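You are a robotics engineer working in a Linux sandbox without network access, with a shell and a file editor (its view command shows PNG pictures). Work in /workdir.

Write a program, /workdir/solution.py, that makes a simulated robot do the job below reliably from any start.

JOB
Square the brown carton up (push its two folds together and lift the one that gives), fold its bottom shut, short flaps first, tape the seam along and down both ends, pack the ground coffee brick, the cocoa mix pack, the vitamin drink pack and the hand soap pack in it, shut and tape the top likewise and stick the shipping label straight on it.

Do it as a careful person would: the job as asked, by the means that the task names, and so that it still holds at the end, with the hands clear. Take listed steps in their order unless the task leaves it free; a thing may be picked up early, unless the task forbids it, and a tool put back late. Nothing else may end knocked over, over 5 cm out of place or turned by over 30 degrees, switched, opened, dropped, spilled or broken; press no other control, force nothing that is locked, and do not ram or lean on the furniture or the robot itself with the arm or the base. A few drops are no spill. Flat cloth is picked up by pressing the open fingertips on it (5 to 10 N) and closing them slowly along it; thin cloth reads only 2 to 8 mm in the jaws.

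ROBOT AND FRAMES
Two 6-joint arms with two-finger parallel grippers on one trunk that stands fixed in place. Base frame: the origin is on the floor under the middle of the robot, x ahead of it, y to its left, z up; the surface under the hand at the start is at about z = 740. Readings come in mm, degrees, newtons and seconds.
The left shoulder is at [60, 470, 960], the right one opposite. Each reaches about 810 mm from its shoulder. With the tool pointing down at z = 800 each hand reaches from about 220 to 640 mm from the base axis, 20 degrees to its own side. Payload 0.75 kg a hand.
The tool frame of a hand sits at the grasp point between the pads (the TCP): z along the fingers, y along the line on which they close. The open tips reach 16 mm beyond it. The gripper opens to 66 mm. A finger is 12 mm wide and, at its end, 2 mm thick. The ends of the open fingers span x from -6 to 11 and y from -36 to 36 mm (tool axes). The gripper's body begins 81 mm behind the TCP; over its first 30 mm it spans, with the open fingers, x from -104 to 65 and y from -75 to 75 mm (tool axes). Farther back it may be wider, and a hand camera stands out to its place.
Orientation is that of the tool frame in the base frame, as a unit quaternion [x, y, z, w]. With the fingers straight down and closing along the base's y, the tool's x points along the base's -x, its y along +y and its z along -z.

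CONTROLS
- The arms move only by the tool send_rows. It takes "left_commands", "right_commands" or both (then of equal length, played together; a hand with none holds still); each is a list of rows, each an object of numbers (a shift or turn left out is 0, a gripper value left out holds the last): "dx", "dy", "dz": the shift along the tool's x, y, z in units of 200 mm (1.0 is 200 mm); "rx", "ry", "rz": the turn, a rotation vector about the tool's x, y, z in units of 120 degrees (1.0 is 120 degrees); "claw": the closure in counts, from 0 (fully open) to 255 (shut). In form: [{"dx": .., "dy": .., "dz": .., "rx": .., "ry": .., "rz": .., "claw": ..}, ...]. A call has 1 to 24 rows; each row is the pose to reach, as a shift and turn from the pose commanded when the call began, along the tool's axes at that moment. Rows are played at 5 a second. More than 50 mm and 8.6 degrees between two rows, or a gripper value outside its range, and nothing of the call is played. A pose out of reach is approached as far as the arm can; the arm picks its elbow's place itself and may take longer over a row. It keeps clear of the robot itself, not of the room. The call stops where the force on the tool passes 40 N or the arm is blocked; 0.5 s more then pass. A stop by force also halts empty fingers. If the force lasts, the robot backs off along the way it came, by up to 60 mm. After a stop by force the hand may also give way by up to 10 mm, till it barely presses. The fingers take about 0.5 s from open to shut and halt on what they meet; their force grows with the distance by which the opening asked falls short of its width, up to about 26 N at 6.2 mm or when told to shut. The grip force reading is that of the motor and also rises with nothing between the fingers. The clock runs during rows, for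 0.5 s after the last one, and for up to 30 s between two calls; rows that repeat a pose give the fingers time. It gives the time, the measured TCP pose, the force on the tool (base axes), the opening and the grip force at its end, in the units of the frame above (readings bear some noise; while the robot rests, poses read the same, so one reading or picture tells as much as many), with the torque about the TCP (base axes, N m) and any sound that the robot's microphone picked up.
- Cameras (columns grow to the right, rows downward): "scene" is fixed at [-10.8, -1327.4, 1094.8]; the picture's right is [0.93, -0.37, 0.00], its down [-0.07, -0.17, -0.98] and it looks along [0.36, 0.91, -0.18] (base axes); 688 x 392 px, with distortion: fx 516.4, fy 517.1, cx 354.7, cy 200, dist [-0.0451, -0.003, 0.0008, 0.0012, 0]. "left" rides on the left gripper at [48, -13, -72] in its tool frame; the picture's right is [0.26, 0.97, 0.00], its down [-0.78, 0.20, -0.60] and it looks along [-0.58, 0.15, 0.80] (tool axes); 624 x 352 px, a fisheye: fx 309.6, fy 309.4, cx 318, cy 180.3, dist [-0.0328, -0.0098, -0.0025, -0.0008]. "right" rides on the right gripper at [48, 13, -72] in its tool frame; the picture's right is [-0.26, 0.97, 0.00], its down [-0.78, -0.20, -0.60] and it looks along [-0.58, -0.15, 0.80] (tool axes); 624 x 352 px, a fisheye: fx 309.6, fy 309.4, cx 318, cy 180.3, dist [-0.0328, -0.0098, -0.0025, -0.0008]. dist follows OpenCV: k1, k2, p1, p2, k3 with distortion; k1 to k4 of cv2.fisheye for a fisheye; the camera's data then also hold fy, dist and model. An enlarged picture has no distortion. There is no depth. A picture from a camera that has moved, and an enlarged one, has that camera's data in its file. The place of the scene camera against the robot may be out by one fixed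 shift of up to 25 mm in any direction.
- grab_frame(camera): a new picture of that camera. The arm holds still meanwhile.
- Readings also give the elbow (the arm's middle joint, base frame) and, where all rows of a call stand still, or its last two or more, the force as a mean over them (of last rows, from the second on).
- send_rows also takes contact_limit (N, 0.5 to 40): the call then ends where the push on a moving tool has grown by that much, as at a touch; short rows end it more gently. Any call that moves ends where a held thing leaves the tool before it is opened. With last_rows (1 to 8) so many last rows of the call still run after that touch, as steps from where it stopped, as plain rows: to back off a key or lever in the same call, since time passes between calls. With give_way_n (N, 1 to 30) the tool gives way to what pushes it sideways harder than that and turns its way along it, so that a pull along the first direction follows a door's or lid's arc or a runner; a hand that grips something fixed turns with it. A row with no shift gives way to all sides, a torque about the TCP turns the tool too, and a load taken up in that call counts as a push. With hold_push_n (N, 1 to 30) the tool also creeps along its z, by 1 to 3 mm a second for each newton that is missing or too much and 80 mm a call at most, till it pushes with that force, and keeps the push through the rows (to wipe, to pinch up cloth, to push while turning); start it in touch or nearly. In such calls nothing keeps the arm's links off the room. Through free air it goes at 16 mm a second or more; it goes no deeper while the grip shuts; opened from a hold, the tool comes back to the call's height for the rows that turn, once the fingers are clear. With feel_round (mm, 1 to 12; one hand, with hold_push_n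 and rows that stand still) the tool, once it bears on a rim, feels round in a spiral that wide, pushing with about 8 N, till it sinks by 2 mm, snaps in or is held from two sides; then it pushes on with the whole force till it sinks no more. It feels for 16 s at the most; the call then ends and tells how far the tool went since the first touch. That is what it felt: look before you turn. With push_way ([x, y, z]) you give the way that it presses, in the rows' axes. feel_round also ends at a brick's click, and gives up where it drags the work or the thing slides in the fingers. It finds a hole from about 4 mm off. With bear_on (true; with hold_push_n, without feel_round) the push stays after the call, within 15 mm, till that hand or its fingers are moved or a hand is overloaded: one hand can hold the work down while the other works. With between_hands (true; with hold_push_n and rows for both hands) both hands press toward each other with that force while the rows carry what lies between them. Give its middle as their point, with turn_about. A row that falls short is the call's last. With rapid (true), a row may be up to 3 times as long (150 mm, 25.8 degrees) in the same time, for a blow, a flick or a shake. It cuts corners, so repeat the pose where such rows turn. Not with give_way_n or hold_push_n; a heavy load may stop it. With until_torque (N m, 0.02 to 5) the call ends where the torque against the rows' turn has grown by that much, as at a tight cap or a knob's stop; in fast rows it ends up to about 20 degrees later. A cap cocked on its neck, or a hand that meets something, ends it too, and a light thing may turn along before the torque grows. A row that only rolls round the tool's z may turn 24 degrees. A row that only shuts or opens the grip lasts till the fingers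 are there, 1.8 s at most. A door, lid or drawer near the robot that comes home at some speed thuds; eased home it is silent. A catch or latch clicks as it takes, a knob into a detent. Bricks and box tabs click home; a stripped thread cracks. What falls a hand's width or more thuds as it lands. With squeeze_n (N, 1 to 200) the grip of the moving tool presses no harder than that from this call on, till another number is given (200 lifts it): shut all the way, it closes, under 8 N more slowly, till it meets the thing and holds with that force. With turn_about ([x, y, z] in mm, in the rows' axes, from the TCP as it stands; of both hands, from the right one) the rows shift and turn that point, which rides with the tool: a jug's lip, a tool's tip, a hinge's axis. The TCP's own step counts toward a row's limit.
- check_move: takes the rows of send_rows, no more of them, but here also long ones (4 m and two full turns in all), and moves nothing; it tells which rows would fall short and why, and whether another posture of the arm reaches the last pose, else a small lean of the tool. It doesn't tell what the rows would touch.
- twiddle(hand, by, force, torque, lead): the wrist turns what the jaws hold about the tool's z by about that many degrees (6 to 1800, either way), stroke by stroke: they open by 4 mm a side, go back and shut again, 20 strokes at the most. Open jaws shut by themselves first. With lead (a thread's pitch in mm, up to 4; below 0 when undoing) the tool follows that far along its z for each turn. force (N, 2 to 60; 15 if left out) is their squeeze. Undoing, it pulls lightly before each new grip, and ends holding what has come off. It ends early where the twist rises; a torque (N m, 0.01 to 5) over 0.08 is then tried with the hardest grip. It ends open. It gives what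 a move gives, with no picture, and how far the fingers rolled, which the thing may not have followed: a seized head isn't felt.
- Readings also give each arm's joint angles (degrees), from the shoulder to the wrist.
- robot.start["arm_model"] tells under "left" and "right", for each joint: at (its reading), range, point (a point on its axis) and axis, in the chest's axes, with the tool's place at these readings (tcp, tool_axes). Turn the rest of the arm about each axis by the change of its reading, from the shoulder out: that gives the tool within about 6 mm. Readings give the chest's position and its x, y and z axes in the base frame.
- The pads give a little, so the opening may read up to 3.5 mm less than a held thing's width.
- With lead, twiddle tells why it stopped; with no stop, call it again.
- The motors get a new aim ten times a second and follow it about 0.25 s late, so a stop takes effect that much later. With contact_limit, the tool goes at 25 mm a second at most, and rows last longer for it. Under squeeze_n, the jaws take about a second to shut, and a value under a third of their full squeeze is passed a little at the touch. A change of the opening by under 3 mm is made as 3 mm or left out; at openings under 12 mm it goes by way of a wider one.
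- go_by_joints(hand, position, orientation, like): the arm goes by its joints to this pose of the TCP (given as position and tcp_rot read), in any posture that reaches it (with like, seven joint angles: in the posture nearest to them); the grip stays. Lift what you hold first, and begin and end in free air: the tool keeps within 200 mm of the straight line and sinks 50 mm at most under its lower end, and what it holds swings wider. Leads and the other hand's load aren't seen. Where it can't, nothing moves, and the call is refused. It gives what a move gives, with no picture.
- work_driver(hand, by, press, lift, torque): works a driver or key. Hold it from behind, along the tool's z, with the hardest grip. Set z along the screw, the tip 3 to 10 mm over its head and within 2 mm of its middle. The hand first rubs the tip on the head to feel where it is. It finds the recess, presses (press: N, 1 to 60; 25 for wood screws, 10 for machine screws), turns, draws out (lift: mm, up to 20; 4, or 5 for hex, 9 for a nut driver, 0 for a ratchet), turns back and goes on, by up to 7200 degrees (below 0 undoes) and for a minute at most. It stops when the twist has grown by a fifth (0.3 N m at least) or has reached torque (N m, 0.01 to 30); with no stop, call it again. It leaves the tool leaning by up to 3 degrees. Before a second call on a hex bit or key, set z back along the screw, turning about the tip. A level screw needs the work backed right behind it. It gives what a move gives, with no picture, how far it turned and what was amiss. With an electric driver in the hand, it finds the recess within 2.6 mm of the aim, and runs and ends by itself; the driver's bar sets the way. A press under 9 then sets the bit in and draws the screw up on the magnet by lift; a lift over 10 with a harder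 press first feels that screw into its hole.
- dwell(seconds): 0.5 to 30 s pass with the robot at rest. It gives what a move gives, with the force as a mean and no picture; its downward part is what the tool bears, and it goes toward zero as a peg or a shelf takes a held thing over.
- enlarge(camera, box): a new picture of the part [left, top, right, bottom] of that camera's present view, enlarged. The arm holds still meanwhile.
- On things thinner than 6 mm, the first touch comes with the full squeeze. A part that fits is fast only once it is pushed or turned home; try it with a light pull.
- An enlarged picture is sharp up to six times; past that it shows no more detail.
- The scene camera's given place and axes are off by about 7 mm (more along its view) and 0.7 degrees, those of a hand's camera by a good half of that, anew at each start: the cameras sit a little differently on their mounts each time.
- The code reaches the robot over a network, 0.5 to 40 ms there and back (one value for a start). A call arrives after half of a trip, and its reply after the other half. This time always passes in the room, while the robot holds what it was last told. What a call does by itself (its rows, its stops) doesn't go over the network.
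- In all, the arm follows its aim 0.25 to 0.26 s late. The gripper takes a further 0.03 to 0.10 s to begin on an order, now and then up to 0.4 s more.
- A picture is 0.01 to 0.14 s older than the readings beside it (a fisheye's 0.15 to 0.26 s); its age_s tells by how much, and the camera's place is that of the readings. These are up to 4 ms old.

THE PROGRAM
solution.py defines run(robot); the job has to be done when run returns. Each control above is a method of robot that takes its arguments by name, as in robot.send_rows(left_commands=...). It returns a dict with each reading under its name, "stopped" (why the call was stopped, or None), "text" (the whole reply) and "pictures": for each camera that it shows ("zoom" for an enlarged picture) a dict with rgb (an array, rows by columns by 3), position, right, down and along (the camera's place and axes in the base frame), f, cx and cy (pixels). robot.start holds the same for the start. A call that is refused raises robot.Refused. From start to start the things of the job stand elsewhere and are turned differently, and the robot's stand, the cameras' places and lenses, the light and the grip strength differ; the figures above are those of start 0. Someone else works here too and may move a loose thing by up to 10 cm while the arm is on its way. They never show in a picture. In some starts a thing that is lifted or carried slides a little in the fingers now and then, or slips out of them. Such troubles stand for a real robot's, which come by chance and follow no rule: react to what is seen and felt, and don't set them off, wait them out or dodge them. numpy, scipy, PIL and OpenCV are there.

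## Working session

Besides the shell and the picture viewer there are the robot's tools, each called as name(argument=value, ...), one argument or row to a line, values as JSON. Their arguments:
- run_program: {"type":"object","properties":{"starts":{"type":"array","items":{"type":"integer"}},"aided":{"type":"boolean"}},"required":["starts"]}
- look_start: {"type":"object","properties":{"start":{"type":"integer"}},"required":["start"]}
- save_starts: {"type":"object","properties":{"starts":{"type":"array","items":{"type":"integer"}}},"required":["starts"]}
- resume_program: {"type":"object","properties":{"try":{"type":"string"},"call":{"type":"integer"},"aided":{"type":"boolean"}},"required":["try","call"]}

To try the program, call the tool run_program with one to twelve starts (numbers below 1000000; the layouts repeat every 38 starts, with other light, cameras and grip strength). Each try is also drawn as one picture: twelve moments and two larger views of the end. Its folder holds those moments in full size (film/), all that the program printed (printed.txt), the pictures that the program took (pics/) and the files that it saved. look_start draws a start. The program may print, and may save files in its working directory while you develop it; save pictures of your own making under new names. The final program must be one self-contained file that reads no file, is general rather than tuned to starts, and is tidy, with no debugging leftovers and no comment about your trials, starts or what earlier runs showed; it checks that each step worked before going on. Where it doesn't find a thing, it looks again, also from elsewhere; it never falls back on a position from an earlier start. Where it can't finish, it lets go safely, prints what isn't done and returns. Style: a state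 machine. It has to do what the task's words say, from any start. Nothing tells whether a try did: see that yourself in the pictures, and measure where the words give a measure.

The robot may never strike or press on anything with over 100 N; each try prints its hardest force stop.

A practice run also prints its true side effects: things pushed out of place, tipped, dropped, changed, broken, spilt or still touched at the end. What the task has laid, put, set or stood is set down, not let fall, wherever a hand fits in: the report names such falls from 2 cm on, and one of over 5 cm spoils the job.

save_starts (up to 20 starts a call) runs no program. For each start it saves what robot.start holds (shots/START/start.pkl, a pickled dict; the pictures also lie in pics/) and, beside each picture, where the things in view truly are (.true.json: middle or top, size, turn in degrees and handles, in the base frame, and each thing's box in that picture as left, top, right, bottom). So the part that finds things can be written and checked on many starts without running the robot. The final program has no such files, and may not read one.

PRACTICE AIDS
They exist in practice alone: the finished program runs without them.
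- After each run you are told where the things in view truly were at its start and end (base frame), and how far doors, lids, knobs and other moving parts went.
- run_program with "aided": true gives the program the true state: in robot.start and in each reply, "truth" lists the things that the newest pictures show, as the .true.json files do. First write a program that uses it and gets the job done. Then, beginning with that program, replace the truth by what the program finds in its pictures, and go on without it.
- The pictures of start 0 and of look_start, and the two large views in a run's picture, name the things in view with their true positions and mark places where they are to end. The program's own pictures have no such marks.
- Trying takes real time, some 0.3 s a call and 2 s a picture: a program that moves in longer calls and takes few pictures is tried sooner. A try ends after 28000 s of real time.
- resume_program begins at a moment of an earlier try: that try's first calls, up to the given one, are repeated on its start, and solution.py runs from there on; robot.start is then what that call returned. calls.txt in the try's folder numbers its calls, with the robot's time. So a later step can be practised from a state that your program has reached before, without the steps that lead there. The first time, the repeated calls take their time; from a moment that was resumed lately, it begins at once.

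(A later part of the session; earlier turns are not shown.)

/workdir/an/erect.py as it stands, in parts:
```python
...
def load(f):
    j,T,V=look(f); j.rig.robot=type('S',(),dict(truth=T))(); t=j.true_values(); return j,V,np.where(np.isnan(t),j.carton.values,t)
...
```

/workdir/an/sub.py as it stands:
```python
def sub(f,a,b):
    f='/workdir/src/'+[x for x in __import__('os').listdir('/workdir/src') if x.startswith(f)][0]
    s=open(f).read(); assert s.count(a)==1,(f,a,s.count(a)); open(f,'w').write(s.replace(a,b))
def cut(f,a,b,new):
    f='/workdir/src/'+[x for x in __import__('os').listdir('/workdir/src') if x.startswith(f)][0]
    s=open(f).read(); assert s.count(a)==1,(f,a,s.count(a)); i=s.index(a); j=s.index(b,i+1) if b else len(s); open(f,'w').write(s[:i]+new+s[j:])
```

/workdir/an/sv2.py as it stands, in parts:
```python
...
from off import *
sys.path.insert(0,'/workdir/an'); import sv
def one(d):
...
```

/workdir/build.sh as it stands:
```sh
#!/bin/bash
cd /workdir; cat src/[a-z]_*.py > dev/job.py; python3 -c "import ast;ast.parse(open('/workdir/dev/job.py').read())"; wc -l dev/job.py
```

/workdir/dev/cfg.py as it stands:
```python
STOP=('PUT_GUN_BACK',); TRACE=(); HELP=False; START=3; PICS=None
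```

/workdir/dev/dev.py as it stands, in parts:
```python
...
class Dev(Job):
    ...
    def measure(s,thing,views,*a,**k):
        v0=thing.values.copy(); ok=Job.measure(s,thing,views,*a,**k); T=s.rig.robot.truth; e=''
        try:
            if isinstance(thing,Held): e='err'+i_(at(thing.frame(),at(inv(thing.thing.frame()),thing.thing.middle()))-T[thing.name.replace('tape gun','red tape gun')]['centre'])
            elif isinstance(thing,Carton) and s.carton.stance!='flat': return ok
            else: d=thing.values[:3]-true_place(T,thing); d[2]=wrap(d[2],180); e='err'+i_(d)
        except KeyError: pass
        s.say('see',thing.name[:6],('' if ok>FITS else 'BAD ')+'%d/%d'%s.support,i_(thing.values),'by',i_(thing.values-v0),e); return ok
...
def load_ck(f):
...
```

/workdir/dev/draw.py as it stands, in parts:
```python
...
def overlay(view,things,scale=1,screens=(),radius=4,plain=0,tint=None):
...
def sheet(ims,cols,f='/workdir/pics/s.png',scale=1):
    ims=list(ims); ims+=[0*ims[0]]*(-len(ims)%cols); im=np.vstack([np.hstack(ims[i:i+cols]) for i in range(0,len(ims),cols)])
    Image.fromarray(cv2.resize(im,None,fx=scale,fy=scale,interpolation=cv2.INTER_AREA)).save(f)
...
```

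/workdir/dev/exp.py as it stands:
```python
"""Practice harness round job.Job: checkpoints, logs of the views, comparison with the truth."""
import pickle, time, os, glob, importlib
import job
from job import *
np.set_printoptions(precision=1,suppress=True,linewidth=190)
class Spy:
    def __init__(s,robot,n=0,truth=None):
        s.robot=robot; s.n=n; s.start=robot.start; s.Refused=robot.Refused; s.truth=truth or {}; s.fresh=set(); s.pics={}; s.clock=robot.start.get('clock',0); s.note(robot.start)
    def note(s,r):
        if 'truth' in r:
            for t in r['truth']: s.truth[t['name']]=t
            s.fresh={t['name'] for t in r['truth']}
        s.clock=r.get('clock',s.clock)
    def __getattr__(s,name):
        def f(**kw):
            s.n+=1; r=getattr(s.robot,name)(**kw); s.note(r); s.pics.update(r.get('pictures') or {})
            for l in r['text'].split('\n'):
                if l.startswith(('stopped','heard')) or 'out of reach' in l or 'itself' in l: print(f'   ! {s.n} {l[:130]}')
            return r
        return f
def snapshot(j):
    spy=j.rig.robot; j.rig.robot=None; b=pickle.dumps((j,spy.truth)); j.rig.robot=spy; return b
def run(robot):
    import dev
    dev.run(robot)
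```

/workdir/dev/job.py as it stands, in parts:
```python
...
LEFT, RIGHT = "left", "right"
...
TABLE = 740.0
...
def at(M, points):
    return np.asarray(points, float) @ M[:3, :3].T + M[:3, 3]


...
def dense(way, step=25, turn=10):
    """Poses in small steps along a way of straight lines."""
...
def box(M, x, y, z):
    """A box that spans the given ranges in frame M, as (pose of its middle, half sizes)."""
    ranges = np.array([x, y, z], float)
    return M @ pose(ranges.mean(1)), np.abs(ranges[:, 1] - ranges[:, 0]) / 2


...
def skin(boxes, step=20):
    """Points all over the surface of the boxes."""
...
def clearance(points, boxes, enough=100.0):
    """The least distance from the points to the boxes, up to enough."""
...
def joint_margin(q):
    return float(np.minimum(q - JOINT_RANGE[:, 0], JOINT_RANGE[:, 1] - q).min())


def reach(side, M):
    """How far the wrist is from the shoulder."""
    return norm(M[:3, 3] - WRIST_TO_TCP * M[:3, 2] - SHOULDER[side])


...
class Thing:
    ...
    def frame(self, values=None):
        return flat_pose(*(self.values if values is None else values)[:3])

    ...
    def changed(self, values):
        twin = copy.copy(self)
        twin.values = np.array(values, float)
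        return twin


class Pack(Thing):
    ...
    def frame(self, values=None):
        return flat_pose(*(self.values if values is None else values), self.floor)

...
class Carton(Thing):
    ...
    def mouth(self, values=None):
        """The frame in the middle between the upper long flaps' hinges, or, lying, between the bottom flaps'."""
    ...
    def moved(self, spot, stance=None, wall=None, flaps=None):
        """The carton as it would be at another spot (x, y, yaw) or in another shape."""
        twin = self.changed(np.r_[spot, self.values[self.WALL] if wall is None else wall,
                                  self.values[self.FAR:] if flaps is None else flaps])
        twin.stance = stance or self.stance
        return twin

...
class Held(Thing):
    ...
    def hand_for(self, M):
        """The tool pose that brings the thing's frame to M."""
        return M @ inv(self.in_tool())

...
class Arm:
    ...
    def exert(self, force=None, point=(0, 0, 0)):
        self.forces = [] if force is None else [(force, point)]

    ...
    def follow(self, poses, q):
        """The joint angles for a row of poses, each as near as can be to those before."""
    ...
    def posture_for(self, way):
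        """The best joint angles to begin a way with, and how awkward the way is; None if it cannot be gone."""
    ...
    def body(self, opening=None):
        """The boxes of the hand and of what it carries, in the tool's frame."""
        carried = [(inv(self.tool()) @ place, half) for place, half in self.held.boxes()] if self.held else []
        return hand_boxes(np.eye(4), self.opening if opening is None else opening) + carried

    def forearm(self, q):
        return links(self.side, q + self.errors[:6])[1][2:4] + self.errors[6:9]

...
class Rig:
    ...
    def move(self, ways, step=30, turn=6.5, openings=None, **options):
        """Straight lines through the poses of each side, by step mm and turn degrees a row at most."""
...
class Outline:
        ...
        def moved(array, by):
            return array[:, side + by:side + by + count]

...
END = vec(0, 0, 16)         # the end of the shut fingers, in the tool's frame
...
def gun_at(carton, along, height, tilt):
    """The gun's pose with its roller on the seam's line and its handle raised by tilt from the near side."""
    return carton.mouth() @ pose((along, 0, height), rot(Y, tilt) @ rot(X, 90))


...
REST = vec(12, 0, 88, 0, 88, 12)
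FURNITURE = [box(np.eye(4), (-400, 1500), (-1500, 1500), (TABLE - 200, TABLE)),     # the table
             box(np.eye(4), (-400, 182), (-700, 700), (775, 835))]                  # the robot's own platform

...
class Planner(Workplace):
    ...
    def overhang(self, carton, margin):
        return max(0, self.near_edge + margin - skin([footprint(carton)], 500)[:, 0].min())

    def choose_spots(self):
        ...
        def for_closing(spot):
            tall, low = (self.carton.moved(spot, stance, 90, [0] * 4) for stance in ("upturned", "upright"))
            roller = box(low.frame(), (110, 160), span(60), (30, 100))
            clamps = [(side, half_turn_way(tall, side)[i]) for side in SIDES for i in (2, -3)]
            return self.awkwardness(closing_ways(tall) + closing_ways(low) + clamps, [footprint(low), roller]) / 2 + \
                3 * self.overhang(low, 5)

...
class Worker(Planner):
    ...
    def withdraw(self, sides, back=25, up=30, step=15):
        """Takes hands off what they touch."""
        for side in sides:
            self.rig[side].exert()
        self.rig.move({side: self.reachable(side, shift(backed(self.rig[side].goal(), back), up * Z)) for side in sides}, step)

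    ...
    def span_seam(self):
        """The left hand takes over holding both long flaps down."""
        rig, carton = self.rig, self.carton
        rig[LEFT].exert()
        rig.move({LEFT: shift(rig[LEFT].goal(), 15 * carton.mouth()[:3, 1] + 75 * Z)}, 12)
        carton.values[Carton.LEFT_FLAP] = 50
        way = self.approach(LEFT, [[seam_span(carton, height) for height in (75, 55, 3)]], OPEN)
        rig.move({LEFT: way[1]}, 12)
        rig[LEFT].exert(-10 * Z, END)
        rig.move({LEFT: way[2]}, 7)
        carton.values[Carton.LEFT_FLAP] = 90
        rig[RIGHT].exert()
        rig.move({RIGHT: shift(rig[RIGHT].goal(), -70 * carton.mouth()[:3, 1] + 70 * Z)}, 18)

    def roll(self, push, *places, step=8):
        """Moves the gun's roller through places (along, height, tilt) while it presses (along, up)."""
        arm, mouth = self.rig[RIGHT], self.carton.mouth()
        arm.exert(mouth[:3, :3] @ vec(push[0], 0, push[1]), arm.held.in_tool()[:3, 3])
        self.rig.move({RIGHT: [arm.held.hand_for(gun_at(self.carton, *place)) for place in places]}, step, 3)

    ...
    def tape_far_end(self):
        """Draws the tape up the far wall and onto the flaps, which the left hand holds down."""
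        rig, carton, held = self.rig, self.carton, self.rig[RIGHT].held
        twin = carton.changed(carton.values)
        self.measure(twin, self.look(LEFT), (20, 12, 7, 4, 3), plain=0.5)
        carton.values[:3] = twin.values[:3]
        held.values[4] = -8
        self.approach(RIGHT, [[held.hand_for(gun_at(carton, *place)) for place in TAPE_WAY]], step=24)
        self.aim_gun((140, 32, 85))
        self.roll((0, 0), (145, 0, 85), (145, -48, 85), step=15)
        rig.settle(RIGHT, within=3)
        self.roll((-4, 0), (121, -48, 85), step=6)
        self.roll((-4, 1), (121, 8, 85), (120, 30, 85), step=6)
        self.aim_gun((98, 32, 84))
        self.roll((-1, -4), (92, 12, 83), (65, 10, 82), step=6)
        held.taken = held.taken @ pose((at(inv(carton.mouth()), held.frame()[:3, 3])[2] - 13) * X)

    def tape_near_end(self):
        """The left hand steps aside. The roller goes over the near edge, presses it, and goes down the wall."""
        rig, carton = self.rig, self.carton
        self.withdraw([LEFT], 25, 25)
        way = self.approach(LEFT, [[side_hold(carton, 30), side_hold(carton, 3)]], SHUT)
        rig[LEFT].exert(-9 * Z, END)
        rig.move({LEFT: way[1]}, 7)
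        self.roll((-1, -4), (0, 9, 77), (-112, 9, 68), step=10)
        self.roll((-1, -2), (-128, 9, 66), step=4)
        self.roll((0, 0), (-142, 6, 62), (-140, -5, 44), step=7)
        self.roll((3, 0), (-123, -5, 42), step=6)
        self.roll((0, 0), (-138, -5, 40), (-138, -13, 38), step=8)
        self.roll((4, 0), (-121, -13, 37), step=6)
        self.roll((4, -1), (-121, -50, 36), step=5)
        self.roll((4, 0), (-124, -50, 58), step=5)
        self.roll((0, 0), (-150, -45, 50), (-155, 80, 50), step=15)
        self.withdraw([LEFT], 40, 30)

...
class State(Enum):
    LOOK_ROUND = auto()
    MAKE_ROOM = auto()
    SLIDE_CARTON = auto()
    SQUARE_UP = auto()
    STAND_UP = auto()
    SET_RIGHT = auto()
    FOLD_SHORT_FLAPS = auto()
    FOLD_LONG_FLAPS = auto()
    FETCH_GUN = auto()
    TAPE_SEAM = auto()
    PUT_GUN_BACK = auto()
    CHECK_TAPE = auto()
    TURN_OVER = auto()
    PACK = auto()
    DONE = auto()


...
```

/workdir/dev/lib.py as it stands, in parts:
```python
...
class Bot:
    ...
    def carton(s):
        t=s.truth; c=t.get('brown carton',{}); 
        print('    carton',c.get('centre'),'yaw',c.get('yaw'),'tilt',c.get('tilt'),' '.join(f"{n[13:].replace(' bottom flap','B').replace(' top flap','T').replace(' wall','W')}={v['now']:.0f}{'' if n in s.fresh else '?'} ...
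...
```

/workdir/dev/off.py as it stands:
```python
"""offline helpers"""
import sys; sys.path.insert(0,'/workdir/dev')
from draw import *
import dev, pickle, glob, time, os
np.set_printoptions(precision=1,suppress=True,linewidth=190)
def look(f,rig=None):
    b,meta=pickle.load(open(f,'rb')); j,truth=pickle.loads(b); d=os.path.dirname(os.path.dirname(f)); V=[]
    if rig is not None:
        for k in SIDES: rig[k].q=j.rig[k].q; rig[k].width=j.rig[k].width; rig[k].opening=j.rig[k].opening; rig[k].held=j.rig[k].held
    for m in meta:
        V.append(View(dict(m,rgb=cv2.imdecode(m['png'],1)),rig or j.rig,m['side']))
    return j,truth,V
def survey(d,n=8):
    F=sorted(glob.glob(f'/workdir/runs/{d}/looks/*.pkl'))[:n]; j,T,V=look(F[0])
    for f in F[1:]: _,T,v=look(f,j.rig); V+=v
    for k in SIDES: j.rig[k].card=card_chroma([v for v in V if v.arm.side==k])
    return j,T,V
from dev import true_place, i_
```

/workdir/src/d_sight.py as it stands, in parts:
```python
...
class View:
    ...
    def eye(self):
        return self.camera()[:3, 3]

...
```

```bash
cd /workdir; cat > /tmp/t1.py <<'E'
import sys; sys.path.insert(0,'dev')
from dev import *
j,T=load_ck(glob.glob('runs/084_start3/ck/0475*')[0]); arm=j.rig[RIGHT]; body=skin(arm.body(),10)
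for st in ('upturned','upright'):
 for spot in ((375,-65,-18),(345,-110,-10),(330,-140,-11),(400,-90,-30),(335,-70,-30)):
  c=j.carton.moved(spot,st); o=''
  for t in (20,25,30,35):
    w=[arm.held.hand_for(gun_at(c,*p)) for p in ((0,13,77),(-130,9,66),(-140,-5,t+6),(-140,-50,t))]
    f=arm.posture_for(w); M=w[-1]
    if f:
        tr=arm.follow(dense(w),f[1]); o+=f'| {t}: cl {clearance(at(M,body),FURNITURE,60):.0f} fa {clearance(np.linspace(*arm.forearm(tr[-1]),8),FURNITURE,100)-38:.0f} m {min(joint_margin(x) for x in tr):.0f} j5 {min(abs(x[4]) for x in tr):.0f} r {reach(RIGHT,M):.0f} '
    else: o+='| None '
  print(st[2],spot,o)
E
python3 /tmp/t1.py
```

```text
t (375, -65, -18) | 20: cl 37 fa 62 m 46 j5 19 r 390 | 25: cl 40 fa 62 m 50 j5 19 r 386 | 30: cl 43 fa 62 m 54 j5 19 r 382 | 35: cl 45 fa 62 m 57 j5 19 r 379 
t (345, -110, -10) | 20: cl 26 fa 62 m 46 j5 18 r 301 | 25: cl 27 fa 62 m 45 j5 18 r 297 | 30: cl 27 fa 62 m 45 j5 18 r 295 | 35: cl 27 fa 62 m 44 j5 18 r 293 
t (330, -140, -11) | 20: cl 21 fa 62 m 43 j5 20 r 289 | 25: cl 20 fa 62 m 42 j5 20 r 285 | 30: cl 19 fa 62 m 42 j5 20 r 281 | 35: cl 18 fa 62 m 41 j5 20 r 278 
t (400, -90, -30) | 20: cl 55 fa 62 m 38 j5 21 r 446 | 25: cl 58 fa 62 m 42 j5 21 r 440 | 30: cl 60 fa 62 m 46 j5 21 r 434 | 35: cl 60 fa 62 m 49 j5 21 r 429 
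t (335, -70, -30) | 20: cl 26 fa 62 m 33 j5 22 r 481 | 25: cl 26 fa 62 m 37 j5 22 r 474 | 30: cl 26 fa 62 m 41 j5 22 r 467 | 35: cl 26 fa 62 m 44 j5 22 r 460 
r (375, -65, -18) | 20: cl -12 fa 49 m 35 j5 6 r 390 | 25: cl -1 fa 62 m 40 j5 6 r 382 | 30: cl 4 fa 62 m 44 j5 6 r 374 | 35: cl 6 fa 62 m 47 j5 6 r 367 
r (345, -110, -10) | 20: cl -27 fa 49 m 35 j5 2 r 301 | 25: cl -29 fa 62 m 39 j5 2 r 292 | 30: cl -26 fa 62 m 41 j5 2 r 284 | 35: cl -22 fa 62 m 41 j5 2 r 277 
r (330, -140, -11) | 20: cl -30 fa 49 m 37 j5 4 r 289 | 25: cl -30 fa 62 m 37 j5 4 r 279 | 30: cl -30 fa 62 m 37 j5 4 r 270 | 35: cl -27 fa 62 m 37 j5 4 r 262 
r (400, -90, -30) | 20: cl -12 fa 49 m 29 j5 7 r 446 | 25: cl 5 fa 62 m 33 j5 7 r 436 | 30: cl 22 fa 62 m 37 j5 7 r 427 | 35: cl 31 fa 62 m 41 j5 7 r 418 
r (335, -70, -30) | 20: cl -25 fa 49 m 24 j5 9 r 481 | 25: cl -26 fa 62 m 28 j5 9 r 471 | 30: cl -25 fa 62 m 32 j5 9 r 461 | 35: cl -22 fa 62 m 36 j5 9 r 450 
```

```bash
cd /workdir && cat > /tmp/e1.py <<'E'
import sys; sys.path.insert(0,'an')
from sub import *
sub('h','''        self.roll((-4, 0), (121, -48, 85), step=6)
        self.roll((-4, 1), (121, 8, 85), (120, 30, 85), step=6)
''','''        self.roll((-4, 0), (114, -48, 85), step=6)
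        self.roll((-4, 1), (114, -8, 85), step=5)
        self.roll((-2, 1), (118, 8, 85), (120, 30, 85), step=6)
''')
sub('h','''        rig[LEFT].exert(-10 * Z, END)
        rig.move({LEFT: way[2]}, 7)''','''        rig[LEFT].exert(-14 * Z, END)
        rig.move({LEFT: way[2]}, 7)''')
cut('h','''        rig[LEFT].exert(-9 * Z, END)
        rig.move({LEFT: way[1]}, 7)''','''        self.withdraw([LEFT], 40, 30)''','''        rig[LEFT].exert(-14 * Z, END)
        rig.move({LEFT: way[1]}, 7)
        lowest = at(carton.mouth(), (-125, 0, -50))
        tilt = np.clip(math.degrees(math.atan2(PLATFORM[1] - lowest[2], lowest[0] - PLATFORM[0])), 27, 40)
        self.roll((-1, -4), (0, 9, 77), (-112, 9, 68), step=10)
        self.roll((-1, -2), (-128, 9, 66), step=4)
        self.roll((0, 0), (-142, 6, 62), (-140, -5, 42), step=7)
        self.roll((4, 0), (-121, -5, 40), step=6)
        self.roll((0, 0), (-138, -5, 40), (-138, -11, tilt), step=8)
        self.roll((6, 0), (-118, -11, tilt), step=6)
        self.roll((6, -1), (-118, -46, tilt), step=4)
        self.roll((4, 0), (-124, -50, 58), step=5)
        self.roll((0, 0), (-140, -35, 58), (-150, 80, 50), step=15)
''')
sub('f','''FURNITURE = [box(np.eye(4), (-400, 1500), (-1500, 1500), (TABLE - 200, TABLE)),     # the table
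             box(np.eye(4), (-400, 182), (-700, 700), (775, 835))]                  # the robot's own platform''',
'''PLATFORM = 182, 835     # the front and top of what the arms are mounted on
FURNITURE = [box(np.eye(4), (-400, 1500), (-1500, 1500), (TABLE - 200, TABLE)),
             box(np.eye(4), (-400, PLATFORM[0]), (-700, 700), (775, PLATFORM[1]))]''')
sub('g','''                3 * self.overhang(low, 5)''','''                3 * self.overhang(low, 5) + 2 * max(0, PLATFORM[0] + 75 - at(low.frame(), -114 * X)[0])''')
E
python3 /tmp/e1.py; ./build.sh; grep -n -A14 "def tint" src/d_sight.py; grep -n "TINTS\|^def chroma" -A10 src/d_sight.py | head -40; sed -n '/^class Outline/,/^def fit/p' src/d_sight.py
```

```text
2152 dev/job.py
27:def tint_map(rgb, card, tint):
28-    """How much each pixel has the named colour, 0 to 1. Colours are told relative to the carton's."""
29-    a, b = chroma(rgb)
30-    burnt = rgb.min(2) > 235
31-    a, b, light = np.where(burnt, -0.21, a - card[0]), np.where(burnt, -0.31, b - card[1]), rgb.max(2)
32-    redness = a - 0.75 * b
33-    tests = {
34-        "card": lambda: (above(0.06, redness, 0.04), above(b, -0.11, 0.05), above(0.2, b, 0.1), above(a, -0.26, 0.1)),
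35-        "wood": lambda: (above(redness, 0.06, 0.04), above(0.32, redness, 0.1), above(0.22, b, 0.1), above(b, -0.3, 0.1)),
36-        "yellow": lambda: (above(-0.15, redness, 0.06), above(b, 0.1, 0.1), above(0.2 * b - 0.05, a, 0.05), above(a, -0.35, 0.08)),
37-        "orange": lambda: (above(b, 0.11, 0.06), above(a, 0.2 * b - 0.05, 0.05), above(b + 0.15, a, 0.1)),
38-        "purple": lambda: (above(-0.5, b, 0.15), above(redness, 0.33, 0.1)),
39-        "green": lambda: (above(-0.36, a, 0.15), above(b, -0.3, 0.1)),
40-        "red": lambda: (above(redness, 0.5, 0.2), above(0.25, b, 0.1), above(b, -0.5, 0.1)),
41-        "white": lambda: (above(-0.19, b, 0.06), above(-0.12, a, 0.06), above(a, -0.36, 0.06), above(light, 160, 40)),
--
113:    def tint(self, name):
114-        if name not in self.tints:
115-            self.tints[name] = tint_map(self.rgb, self.arm.card, name)
116-        return self.tints[name]
117-
118-    def sees(self, points, screens=()):
119-        return (sample(self.free, self.project(points)) > 0.99) & ~hidden(self.eye(), points, screens)
120-
121-
122-def contour(piece, eye, spacing):
123-    """Points on a part's outline as the eye sees it, with the outline's direction, in the part's frame."""
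124-    half, local = piece.half, at(inv(piece.place), eye)
125-    if piece.kind == "disc":
126-        angles = np.linspace(0, 2 * np.pi, max(12, int(2 * np.pi * half[0] / spacing)), endpoint=False)
127-        ring = np.column_stack([np.cos(angles), np.sin(angles), 0 * angles])
11:def chroma(rgb):
12-    logs = np.log(rgb + 4)
13-    return logs[..., 0] - logs[..., 1], logs[..., 1] - logs[..., 2]
14-
15-
16-def card_chroma(views):
17-    """The carton's colour as one camera shows it: the densest bright tan in its pictures."""
18-    rgb = np.concatenate([view.rgb for view in views])
19-    a, b = chroma(rgb)
20-    bright = (rgb[..., 0] > 110) & (rgb[..., 0] < 248)
21-    counts, a_bins, b_bins = np.histogram2d(a[bright], b[bright], (70, 90), ((0.05, 0.4), (0.15, 0.6)),
class Outline:
    """The visible outline of one thing in one view, as points that are tied to its parts."""

    def __init__(self, view, thing, screens, spacing=9):
        self.view, self.thing = view, thing
        camera, parts = view.camera(), thing.parts(thing.values)
        eye = camera[:3, 3]
        found = [(i, *contour(p, eye, max(3, spacing * norm(p.place[:3, 3] - eye) / 310)))
                 for i, p in enumerate(parts) if p.kind]
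        self.owner = np.concatenate([np.full(len(points), i) for i, points, _ in found])
        self.local = np.concatenate([points for _, points, _ in found])
        places = np.array([p.place for p in parts])[self.owner]
        points = self.points(parts)
        ways = np.einsum("nij,nj->ni", places[:, :3, :3], np.concatenate([ways for _, _, ways in found]))
        outward = np.cross(ways, points - eye)
        outward /= np.linalg.norm(outward, axis=1, keepdims=True) + 1e-9
        outward *= np.where(((points - places[:, :3, 3]) * outward).sum(1) < 0, -1, 1)[:, None]
        own = [(p.place, p.half) for p in parts if p.kind != "disc"]
        keep = view.sees(points + 0.7 * outward, own + list(screens)) & (np.linalg.norm(points - eye, axis=1) < 650)
        self.owner, self.local, self.outward = self.owner[keep], self.local[keep], outward[keep]
        points, ways = points[keep], ways[keep]
        tinted = [(p.place, p.half) for p in parts if p.kind]
        self.outer = ~hidden(eye, eye + 9 * (points + 5 * self.outward - eye), tinted)
        self.pixels = view.project(points, camera)
        along = view.project(points + ways, camera) - self.pixels
        along /= np.linalg.norm(along, axis=1, keepdims=True) + 1e-9
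        self.normals = np.column_stack([-along[:, 1], along[:, 0]])
        flip = ((view.project(points + self.outward, camera) - self.pixels) * self.normals).sum(1) < 0
        self.normals[flip] *= -1

    def points(self, parts):
        places = np.array([p.place for p in parts])[self.owner]
        return np.einsum("nij,nj->ni", places[:, :3, :3], self.local) + places[:, :3, 3]

    def edges(self, radius, plain):
        """For each point, how far outward the picture's edge lies (pixels), and whether one was found.

        An edge is a change of colour where the thing's tint ends; plain is the weight of other changes.
        """
        step = 0.5 if radius < 8 else 1.0
        side = round(3 / step)
        offsets = step * np.arange(-round(radius / step) - side, round(radius / step) + side + 1)
        grid = self.pixels[:, None] + offsets[:, None] * self.normals[:, None]
        along = (self.normals[:, ::-1] * (1, -1))[:, None]
        colours = sum(sample(self.view.rgb, grid + k * along) for k in (-1.5, 0, 1.5)) / 3
        tints = np.cumsum(sample(self.view.tint(self.thing.tint), grid), 1)
        free = sample(self.view.free, grid) > 0.99
        count = len(offsets) - 2 * side

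        def moved(array, by):
            return array[:, side + by:side + by + count]

        near = max(1, round(0.5 / step))
        change = np.linalg.norm(moved(colours, near) - moved(colours, -near), axis=2) / (2 * near * step)
        change /= moved(colours, 0).mean(2) + 30
        ending = (moved(tints, -1) - moved(tints, -side) - moved(tints, side - 1) + moved(tints, 0)) / (side - 1)
        window = 1 - 0.5 * (offsets[side:-side] / radius) ** 2
        score = np.sqrt(change) * (plain + np.maximum(ending, 0)) * window * (moved(free, -side) & moved(free, side))
        rows, best = np.arange(len(score)), score.argmax(1)
        found = (score[rows, best] > 0.05) & (change[rows, best] > 0.025) & (best > 0) & (best < count - 1)
        for _ in range(2):
            best = np.clip(best, 1, count - 2)
            best = best - 1 + np.column_stack([change[rows, best + k] for k in (-1, 0, 1)]).argmax(1)
        best = np.clip(best, 1, count - 2)
        a, b, c = (change[rows, best + k] for k in (-1, 0, 1))
        return offsets[side + best] + step * np.clip(0.5 * (a - c) / np.minimum(a - 2 * b + c, -1e-9), -1, 1), found


ERROR_DOUBT = np.r_[[2.5] * 6, [15] * 3, [3.5] * 3, [0.45] * 3]
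JITTER_DOUBT = vec(0.4, 0.4, 0.4, 0.08, 0.08, 0.08)


def fit(views, things, radii, screens=(), calibrate=False, plain=0.0):
```

```bash
cd /workdir && sed -n '/^def fit/,/^def area_round/p' src/d_sight.py | head -90; cat an/erect.py; grep -v "^  File\|^    " runs/084_start5/out.txt | tail -8; sed -n 1,58p src/b_things.py | grep -v '^\s*$'
```

```text
def fit(views, things, radii, screens=(), calibrate=False, plain=0.0):
    """Moves the things, and with calibrate the arms' errors too, till their outlines lie on the pictures' edges.

    Returns, for each thing, how many points of its silhouette lie on an edge and how many are in view.
    """
    arms = list(dict.fromkeys(view.arm for view in views)) if calibrate else []
    blocks = [(thing, "values", thing.values.copy(), thing.doubt()) for thing in things]
    blocks += [(arm, "errors", np.zeros(15), ERROR_DOUBT) for arm in arms]
    blocks += [(view, "jitter", np.zeros(6), JITTER_DOUBT) for view in views]
    ends = np.cumsum([len(block[2]) for block in blocks])
    columns = {block[0]: np.arange(end - len(block[2]), end) for block, end in zip(blocks, ends)}
    expected, doubt = (np.concatenate([block[i] for block in blocks]) for i in (2, 3))
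    support = {}
    for radius in radii:
        now = np.concatenate([getattr(owner, name) for owner, name, _, _ in blocks])
        variants = {thing: [thing.parts(thing.values + 0.02 * e) for e in np.vstack([0 * thing.values, np.eye(len(thing.values))])]
                    for thing in things}
        slopes, misses, support = [], [], {thing: np.zeros(2, int) for thing in things}
        for view in views:
            camera = view.camera()
            cameras = [(columns[view][i], view.camera(jitter=view.jitter + 0.02 * e)) for i, e in enumerate(np.eye(6))]
            if calibrate:
                cameras += [(columns[view.arm][i], view.camera(view.arm.errors + 0.02 * e)) for i, e in enumerate(np.eye(15))]
            for thing in things:
                others = [(p.place, p.half) for o in things if o is not thing for p in variants[o][0]]
                outline = Outline(view, thing, others + list(screens))
                if len(outline.pixels) < 4:
                    continue
                offsets, found = outline.edges(radius, plain)
                support[thing] += (outline.outer & found & (np.abs(offsets) < 1.5)).sum(), outline.outer.sum()
                points = outline.points(variants[thing][0])
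                moves = [(column, view.project(points, moved)) for column, moved in cameras]
                moves += [(column, view.project(outline.points(parts), camera))
                          for column, parts in zip(columns[thing], variants[thing][1:])]
                slope = np.zeros((len(points), len(now)))
                for column, pixels in moves:
                    slope[:, column] = ((pixels - outline.pixels) * outline.normals).sum(1) / 0.02
                slopes.append(slope[found] * doubt)
                misses.append(offsets[found])
        if not slopes:
            break
        A, b, noise = np.concatenate(slopes), np.concatenate(misses), max(0.7, radius / 4)
        back = (expected - now) / np.maximum(doubt, 1e-9)
        change, weights = np.zeros(len(now)), np.ones(len(b))
        for widen in (3, 2, 1, 1, 1):
            weights = 1 / (1 + ((b - A @ change) / (noise * widen)) ** 2) / (2 * noise) ** 2
            change = np.linalg.solve(A.T @ (A * weights[:, None]) + np.eye(len(now)), A.T @ (weights * b) + back)
        for owner, name, _, _ in blocks:
            setattr(owner, name, (now + change * doubt)[columns[owner]])
    return support


Area = namedtuple("Area", "x y step")
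WHOLE_TABLE = Area(np.arange(120, 860, 4.0), np.arange(-900, 760, 4.0), 4.0)


def area_round(place, radius, step=3.0):
import sys; sys.path.insert(0,'/workdir/dev')
from off import *
def load(f):
    j,T,V=look(f); j.rig.robot=type('S',(),dict(truth=T))(); t=j.true_values(); return j,V,np.where(np.isnan(t),j.carton.values,t)
if __name__=='__main__':
    ims=[]
    for f in sorted(glob.glob('/workdir/runs/072*/looks/*'))[:6]:
        j,V,t=load(f); c=j.carton.changed(t); print(f[-8:],i_(t),i_(j.carton.values)); ims.append(overlay(V[0],[c],plain=.5))
    sheet(ims,2)
105 t=192 SLIDE_CARTON
  108 see carton 86/88 [362,-126,-83,2,0,0,0,0] by [-4,1,2,0,0,0,0,0] err[-52,-50,-16]
108 t=195 SQUARE_UP
  138 inspected [361,-135,-83,78,0,0,0,0] err [-53,-59,-16,0,0,0,0,0] tilt 0
138 t=246 STAND_UP
File "/workdir/dev/exp.py", line 25, in run
job.Trouble: the right hand has no flap in its jaws

# ---------------------------------------------------------------------------------------------
# The things
# ---------------------------------------------------------------------------------------------
# A part is a box. Its kind tells which outline a picture shows of it: "solid" (its silhouette),
# "sheet" (its broad face), "disc" (the circle on its top) or None; its tint names its colour.
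Part = namedtuple("Part", "place half kind tint")
def part(M, x, y, z, kind=None, tint=None):
    return Part(*box(M, x, y, z), kind, tint)
def span(size):
    return -size / 2, size / 2
class Thing:
    """Something whose place is measured. Its first three values are x, y and yaw."""
    name = tint = top = None
    period = 360
    weight, centre = 0.0, vec(0, 0, 0)
    def __init__(self, *values):
        self.values = vec(*values)
    def frame(self, values=None):
        return flat_pose(*(self.values if values is None else values)[:3])
    def parts(self, values):
        raise NotImplementedError
    def boxes(self, values=None):
        return [(p.place, p.half) for p in self.parts(self.values if values is None else values)]
    def landmarks(self):
        return skin([(p.place, p.half) for p in self.parts(self.values) if p.kind], 500)
    def middle(self):
        corners = skin(self.boxes(), 500)
        return (corners.min(0) + corners.max(0)) / 2
    def doubt(self):
        """How far each value may be from where it is expected."""
        return vec(40, 40, 20)
    def reversed(self):
        return self.changed(np.r_[self.values[:2], wrap(self.values[2] + 180)])
    def changed(self, values):
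        twin = copy.copy(self)
        twin.values = np.array(values, float)
        return twin
```

```bash
cd /workdir; cat > an/insp.py <<'E'
import sys,re; sys.path.insert(0,'/workdir/an')
from erect import *
def cases(pat):
    for d in sorted(glob.glob('/workdir/runs/'+pat)):
        st=''
        for l in open(d+'/out.txt'):
            m=re.match(r'\d+ t=\d+ (\w+)',l)
            if m: st=m[1]
            m=re.match(r' +(\d+) inspected',l)
            if m: yield d.split('/')[-1],st,f'{d}/looks/{int(m[1]):04d}.pkl'
if __name__=='__main__':
    ims=[]
    for d,st,f in cases('084_start[013]*'):
        if st!='SET_RIGHT': continue
        j,V,t=load(f); c=j.carton.changed(j.carton.values); p=c.values.copy(); sh=j.measure(c,V,(30,20,12,7,4,3),plain=.15)
        print(d,f[-8:-4],'prior',i_(p-t),'fit',i_(c.values-t),j.support)
        if abs(c.values-t)[6]>12: ims.append(overlay(V[0],[c],plain=.15))
    sheet(ims[:4],2)
E
python3 an/insp.py
```

```text
084_start0 0206 prior [-7,-4,1,-4,0,0,0,-7] fit [-10,5,0,0,-2,2,0,0] (np.int64(119), np.int64(168))
084_start0 0348 prior [-17,5,0,0,0,0,1,-1] fit [-11,4,1,-1,-2,1,0,1] (np.int64(63), np.int64(99))
084_start0 0491 prior [0,1,0,0,0,0,0,0] fit [-10,4,1,0,0,11,8,-3] (np.int64(80), np.int64(111))
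084_start13 0192 prior [0,-11,1,-5,0,0,0,-6] fit [-2,1,1,-1,-3,-2,-2,1] (np.int64(140), np.int64(174))
084_start13 0335 prior [-1,2,-1,0,0,0,0,-1] fit [-5,1,0,0,-4,0,1,-1] (np.int64(93), np.int64(103))
084_start13 0444 prior [0,0,0,0,0,0,0,0] fit [-1,0,1,0,-2,-3,0,-3] (np.int64(100), np.int64(125))
084_start3 0151 prior [1,-8,-1,1,0,0,0,-7] fit [0,-3,0,0,-3,2,-2,1] (np.int64(140), np.int64(166))
084_start3 0289 prior [1,-3,0,0,0,0,0,-1] fit [-3,-2,0,-1,-2,4,-1,-1] (np.int64(85), np.int64(110))
084_start3 0407 prior [0,0,0,0,0,0,0,0] fit [-1,-3,0,0,-2,-3,-1,-3] (np.int64(94), np.int64(117))Traceback (most recent call last):
  File "/workdir/an/insp.py", line 18, in <module>
    sheet(ims[:4],2)
    ~~~~~^^^^^^^^^^^
  File "/workdir/dev/draw.py", line 15, in sheet
    ims=list(ims); ims+=[0*ims[0]]*(-len(ims)%cols); im=np.vstack([np.hstack(ims[i:i+cols]) for i in range(0,len(ims),cols)])
                           ~~~^^^
IndexError: list index out of range
```

View /workdir/pics/s.png

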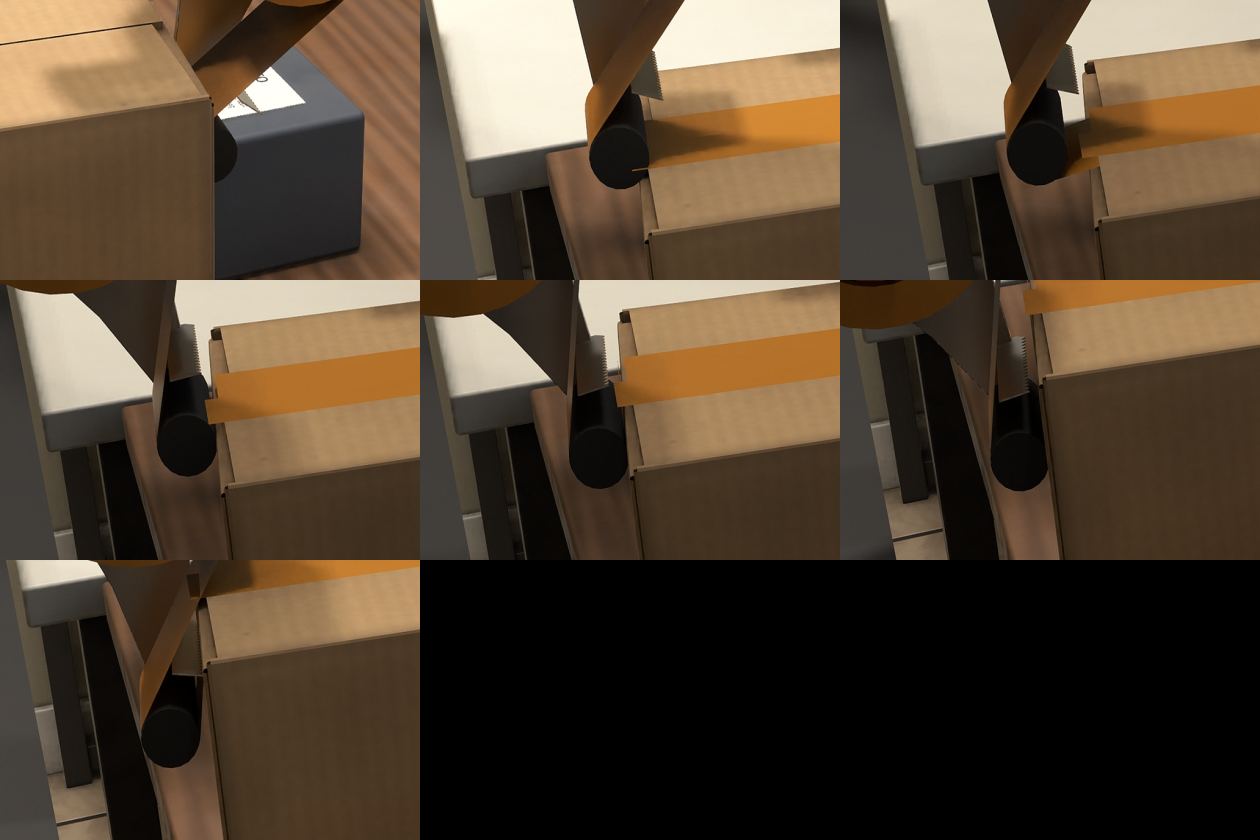

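```bash
cd /workdir && sed -i "s/if st!='SET_RIGHT': continue/if st not in ('FOLD_SHORT_FLAPS','PACK'): continue/; s/        print(d,f/        if abs(c.values-t)[6]>12: print(d,i_(t),f/" an/insp.py && python3 an/insp.py
```

```text
084_start0 [342,-113,-11,90,0,0,-32,-32] 0220 prior [3,3,0,0,0,0,-3,-2] fit [-16,4,1,2,-7,3,13,-3] (np.int64(104), np.int64(153))
084_start13 [344,1,-21,93,0,0,-32,-32] 0351 prior [1,-1,1,0,0,0,-3,-3] fit [-8,2,1,2,-7,2,23,-3] (np.int64(81), np.int64(121))
084_start13 [375,-67,-18,93,0,0,-33,-33] 0458 prior [0,2,0,0,0,0,-2,-2] fit [-9,2,0,3,-8,2,19,-3] (np.int64(72), np.int64(118))
```

View /workdir/pics/s.png

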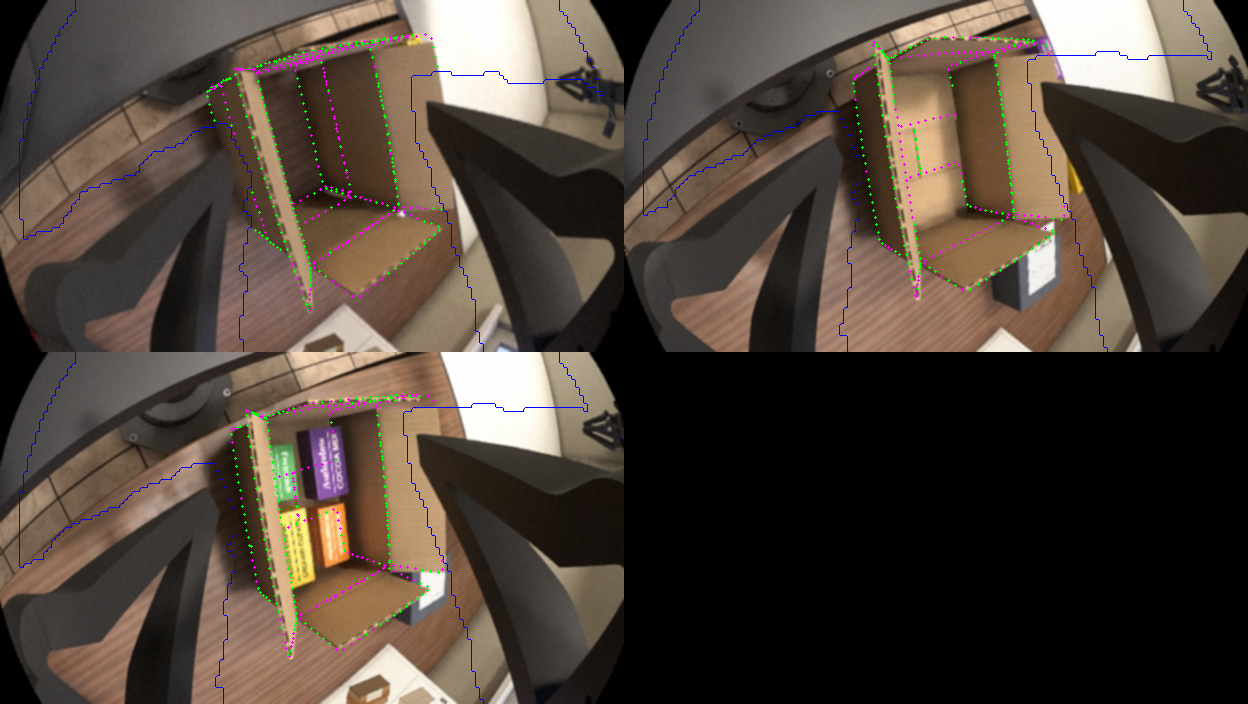

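```bash
cd /workdir; ls; wc -l src/*.py; cat dev/cfg.py; cat dev/trial.py | head -60; cat solution.py
```

```text
an
build.sh
dev
dry.py
pics
runs
sh.sh
sheet.py
shots
showtrue.py
solution.py
src
start0
vs.sh
   281 src/a_geometry.py
   217 src/b_things.py
   317 src/c_rig.py
   355 src/d_sight.py
   134 src/e_ways.py
   147 src/f_job.py
   175 src/g_plan.py
   360 src/h_skills.py
   166 src/i_job.py
  2152 total
STOP=('PUT_GUN_BACK',); TRACE=(); HELP=False; START=3; PICS=None
from job import *
def shot(s,side,point,offsets,name):
    s.gaze(side,np.array([point,point+1.]),offsets); v=s.look(side)[0]; p=v.project(point)
    b=[int(np.clip(p[0]-90,0,444)),int(np.clip(p[1]-60,0,232))]; r=s.rig.robot.enlarge(camera=side,box=b+[b[0]+180,b[1]+120]); cv2.imwrite(f'v_{name}.png',r['pictures']['zoom']['rgb'][...,::-1])
def tape_near_end(self):
        rig, carton = self.rig, self.carton
        self.withdraw([LEFT], 25, 25)
        way = self.approach(LEFT, [[side_hold(carton, 30), side_hold(carton, 3)]], SHUT)
        rig[LEFT].exert(-15 * Z, END)
        rig.move({LEFT: way[1]}, 7)
        self.roll((-1, -4), (0, 9, 77), (-100, 9, 68), step=10)
        self.roll((0,0),(-110,30,60),(-150,30,40),step=15)
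        import cfg; cfg.TRACE=()
        for tilt,F,a in ((38,4,-121),(25,4,-121),(15,4,-121),(25,1,-123),(25,7,-121),(38,7,-121),(46,4,-121)):
            self.roll((0,0),(-140,-8,tilt),step=15); rig.heard=[]; o=''
            for z in (-8,-18,-28,-38,-48):
                self.roll((F,0),(a,z,tilt),step=5); o+=str(' '.join(rig.heard).count('rip'))+('s' if 'snap' in ' '.join(rig.heard) else '')+' '; rig.heard=[]
            print('EXP',tilt,F,o); cfg.TRACE=('TAPE_SEAM',); self.trace([RIGHT]); cfg.TRACE=()
            self.roll((0,0),(-150,-40,tilt),(-160,90,max(tilt,38)),step=20); print('EXP away',rig.heard)
        raise SystemError
def patch(Dev): Dev.tape_near_end=tape_near_end
import sys
sys.path.insert(0,'/workdir/dev')
def run(robot):
    import exp, contextlib, traceback
    with open('out.txt','w') as f, contextlib.redirect_stdout(f):
        try: exp.run(robot)
        except Exception: print(traceback.format_exc()[-900:])
```

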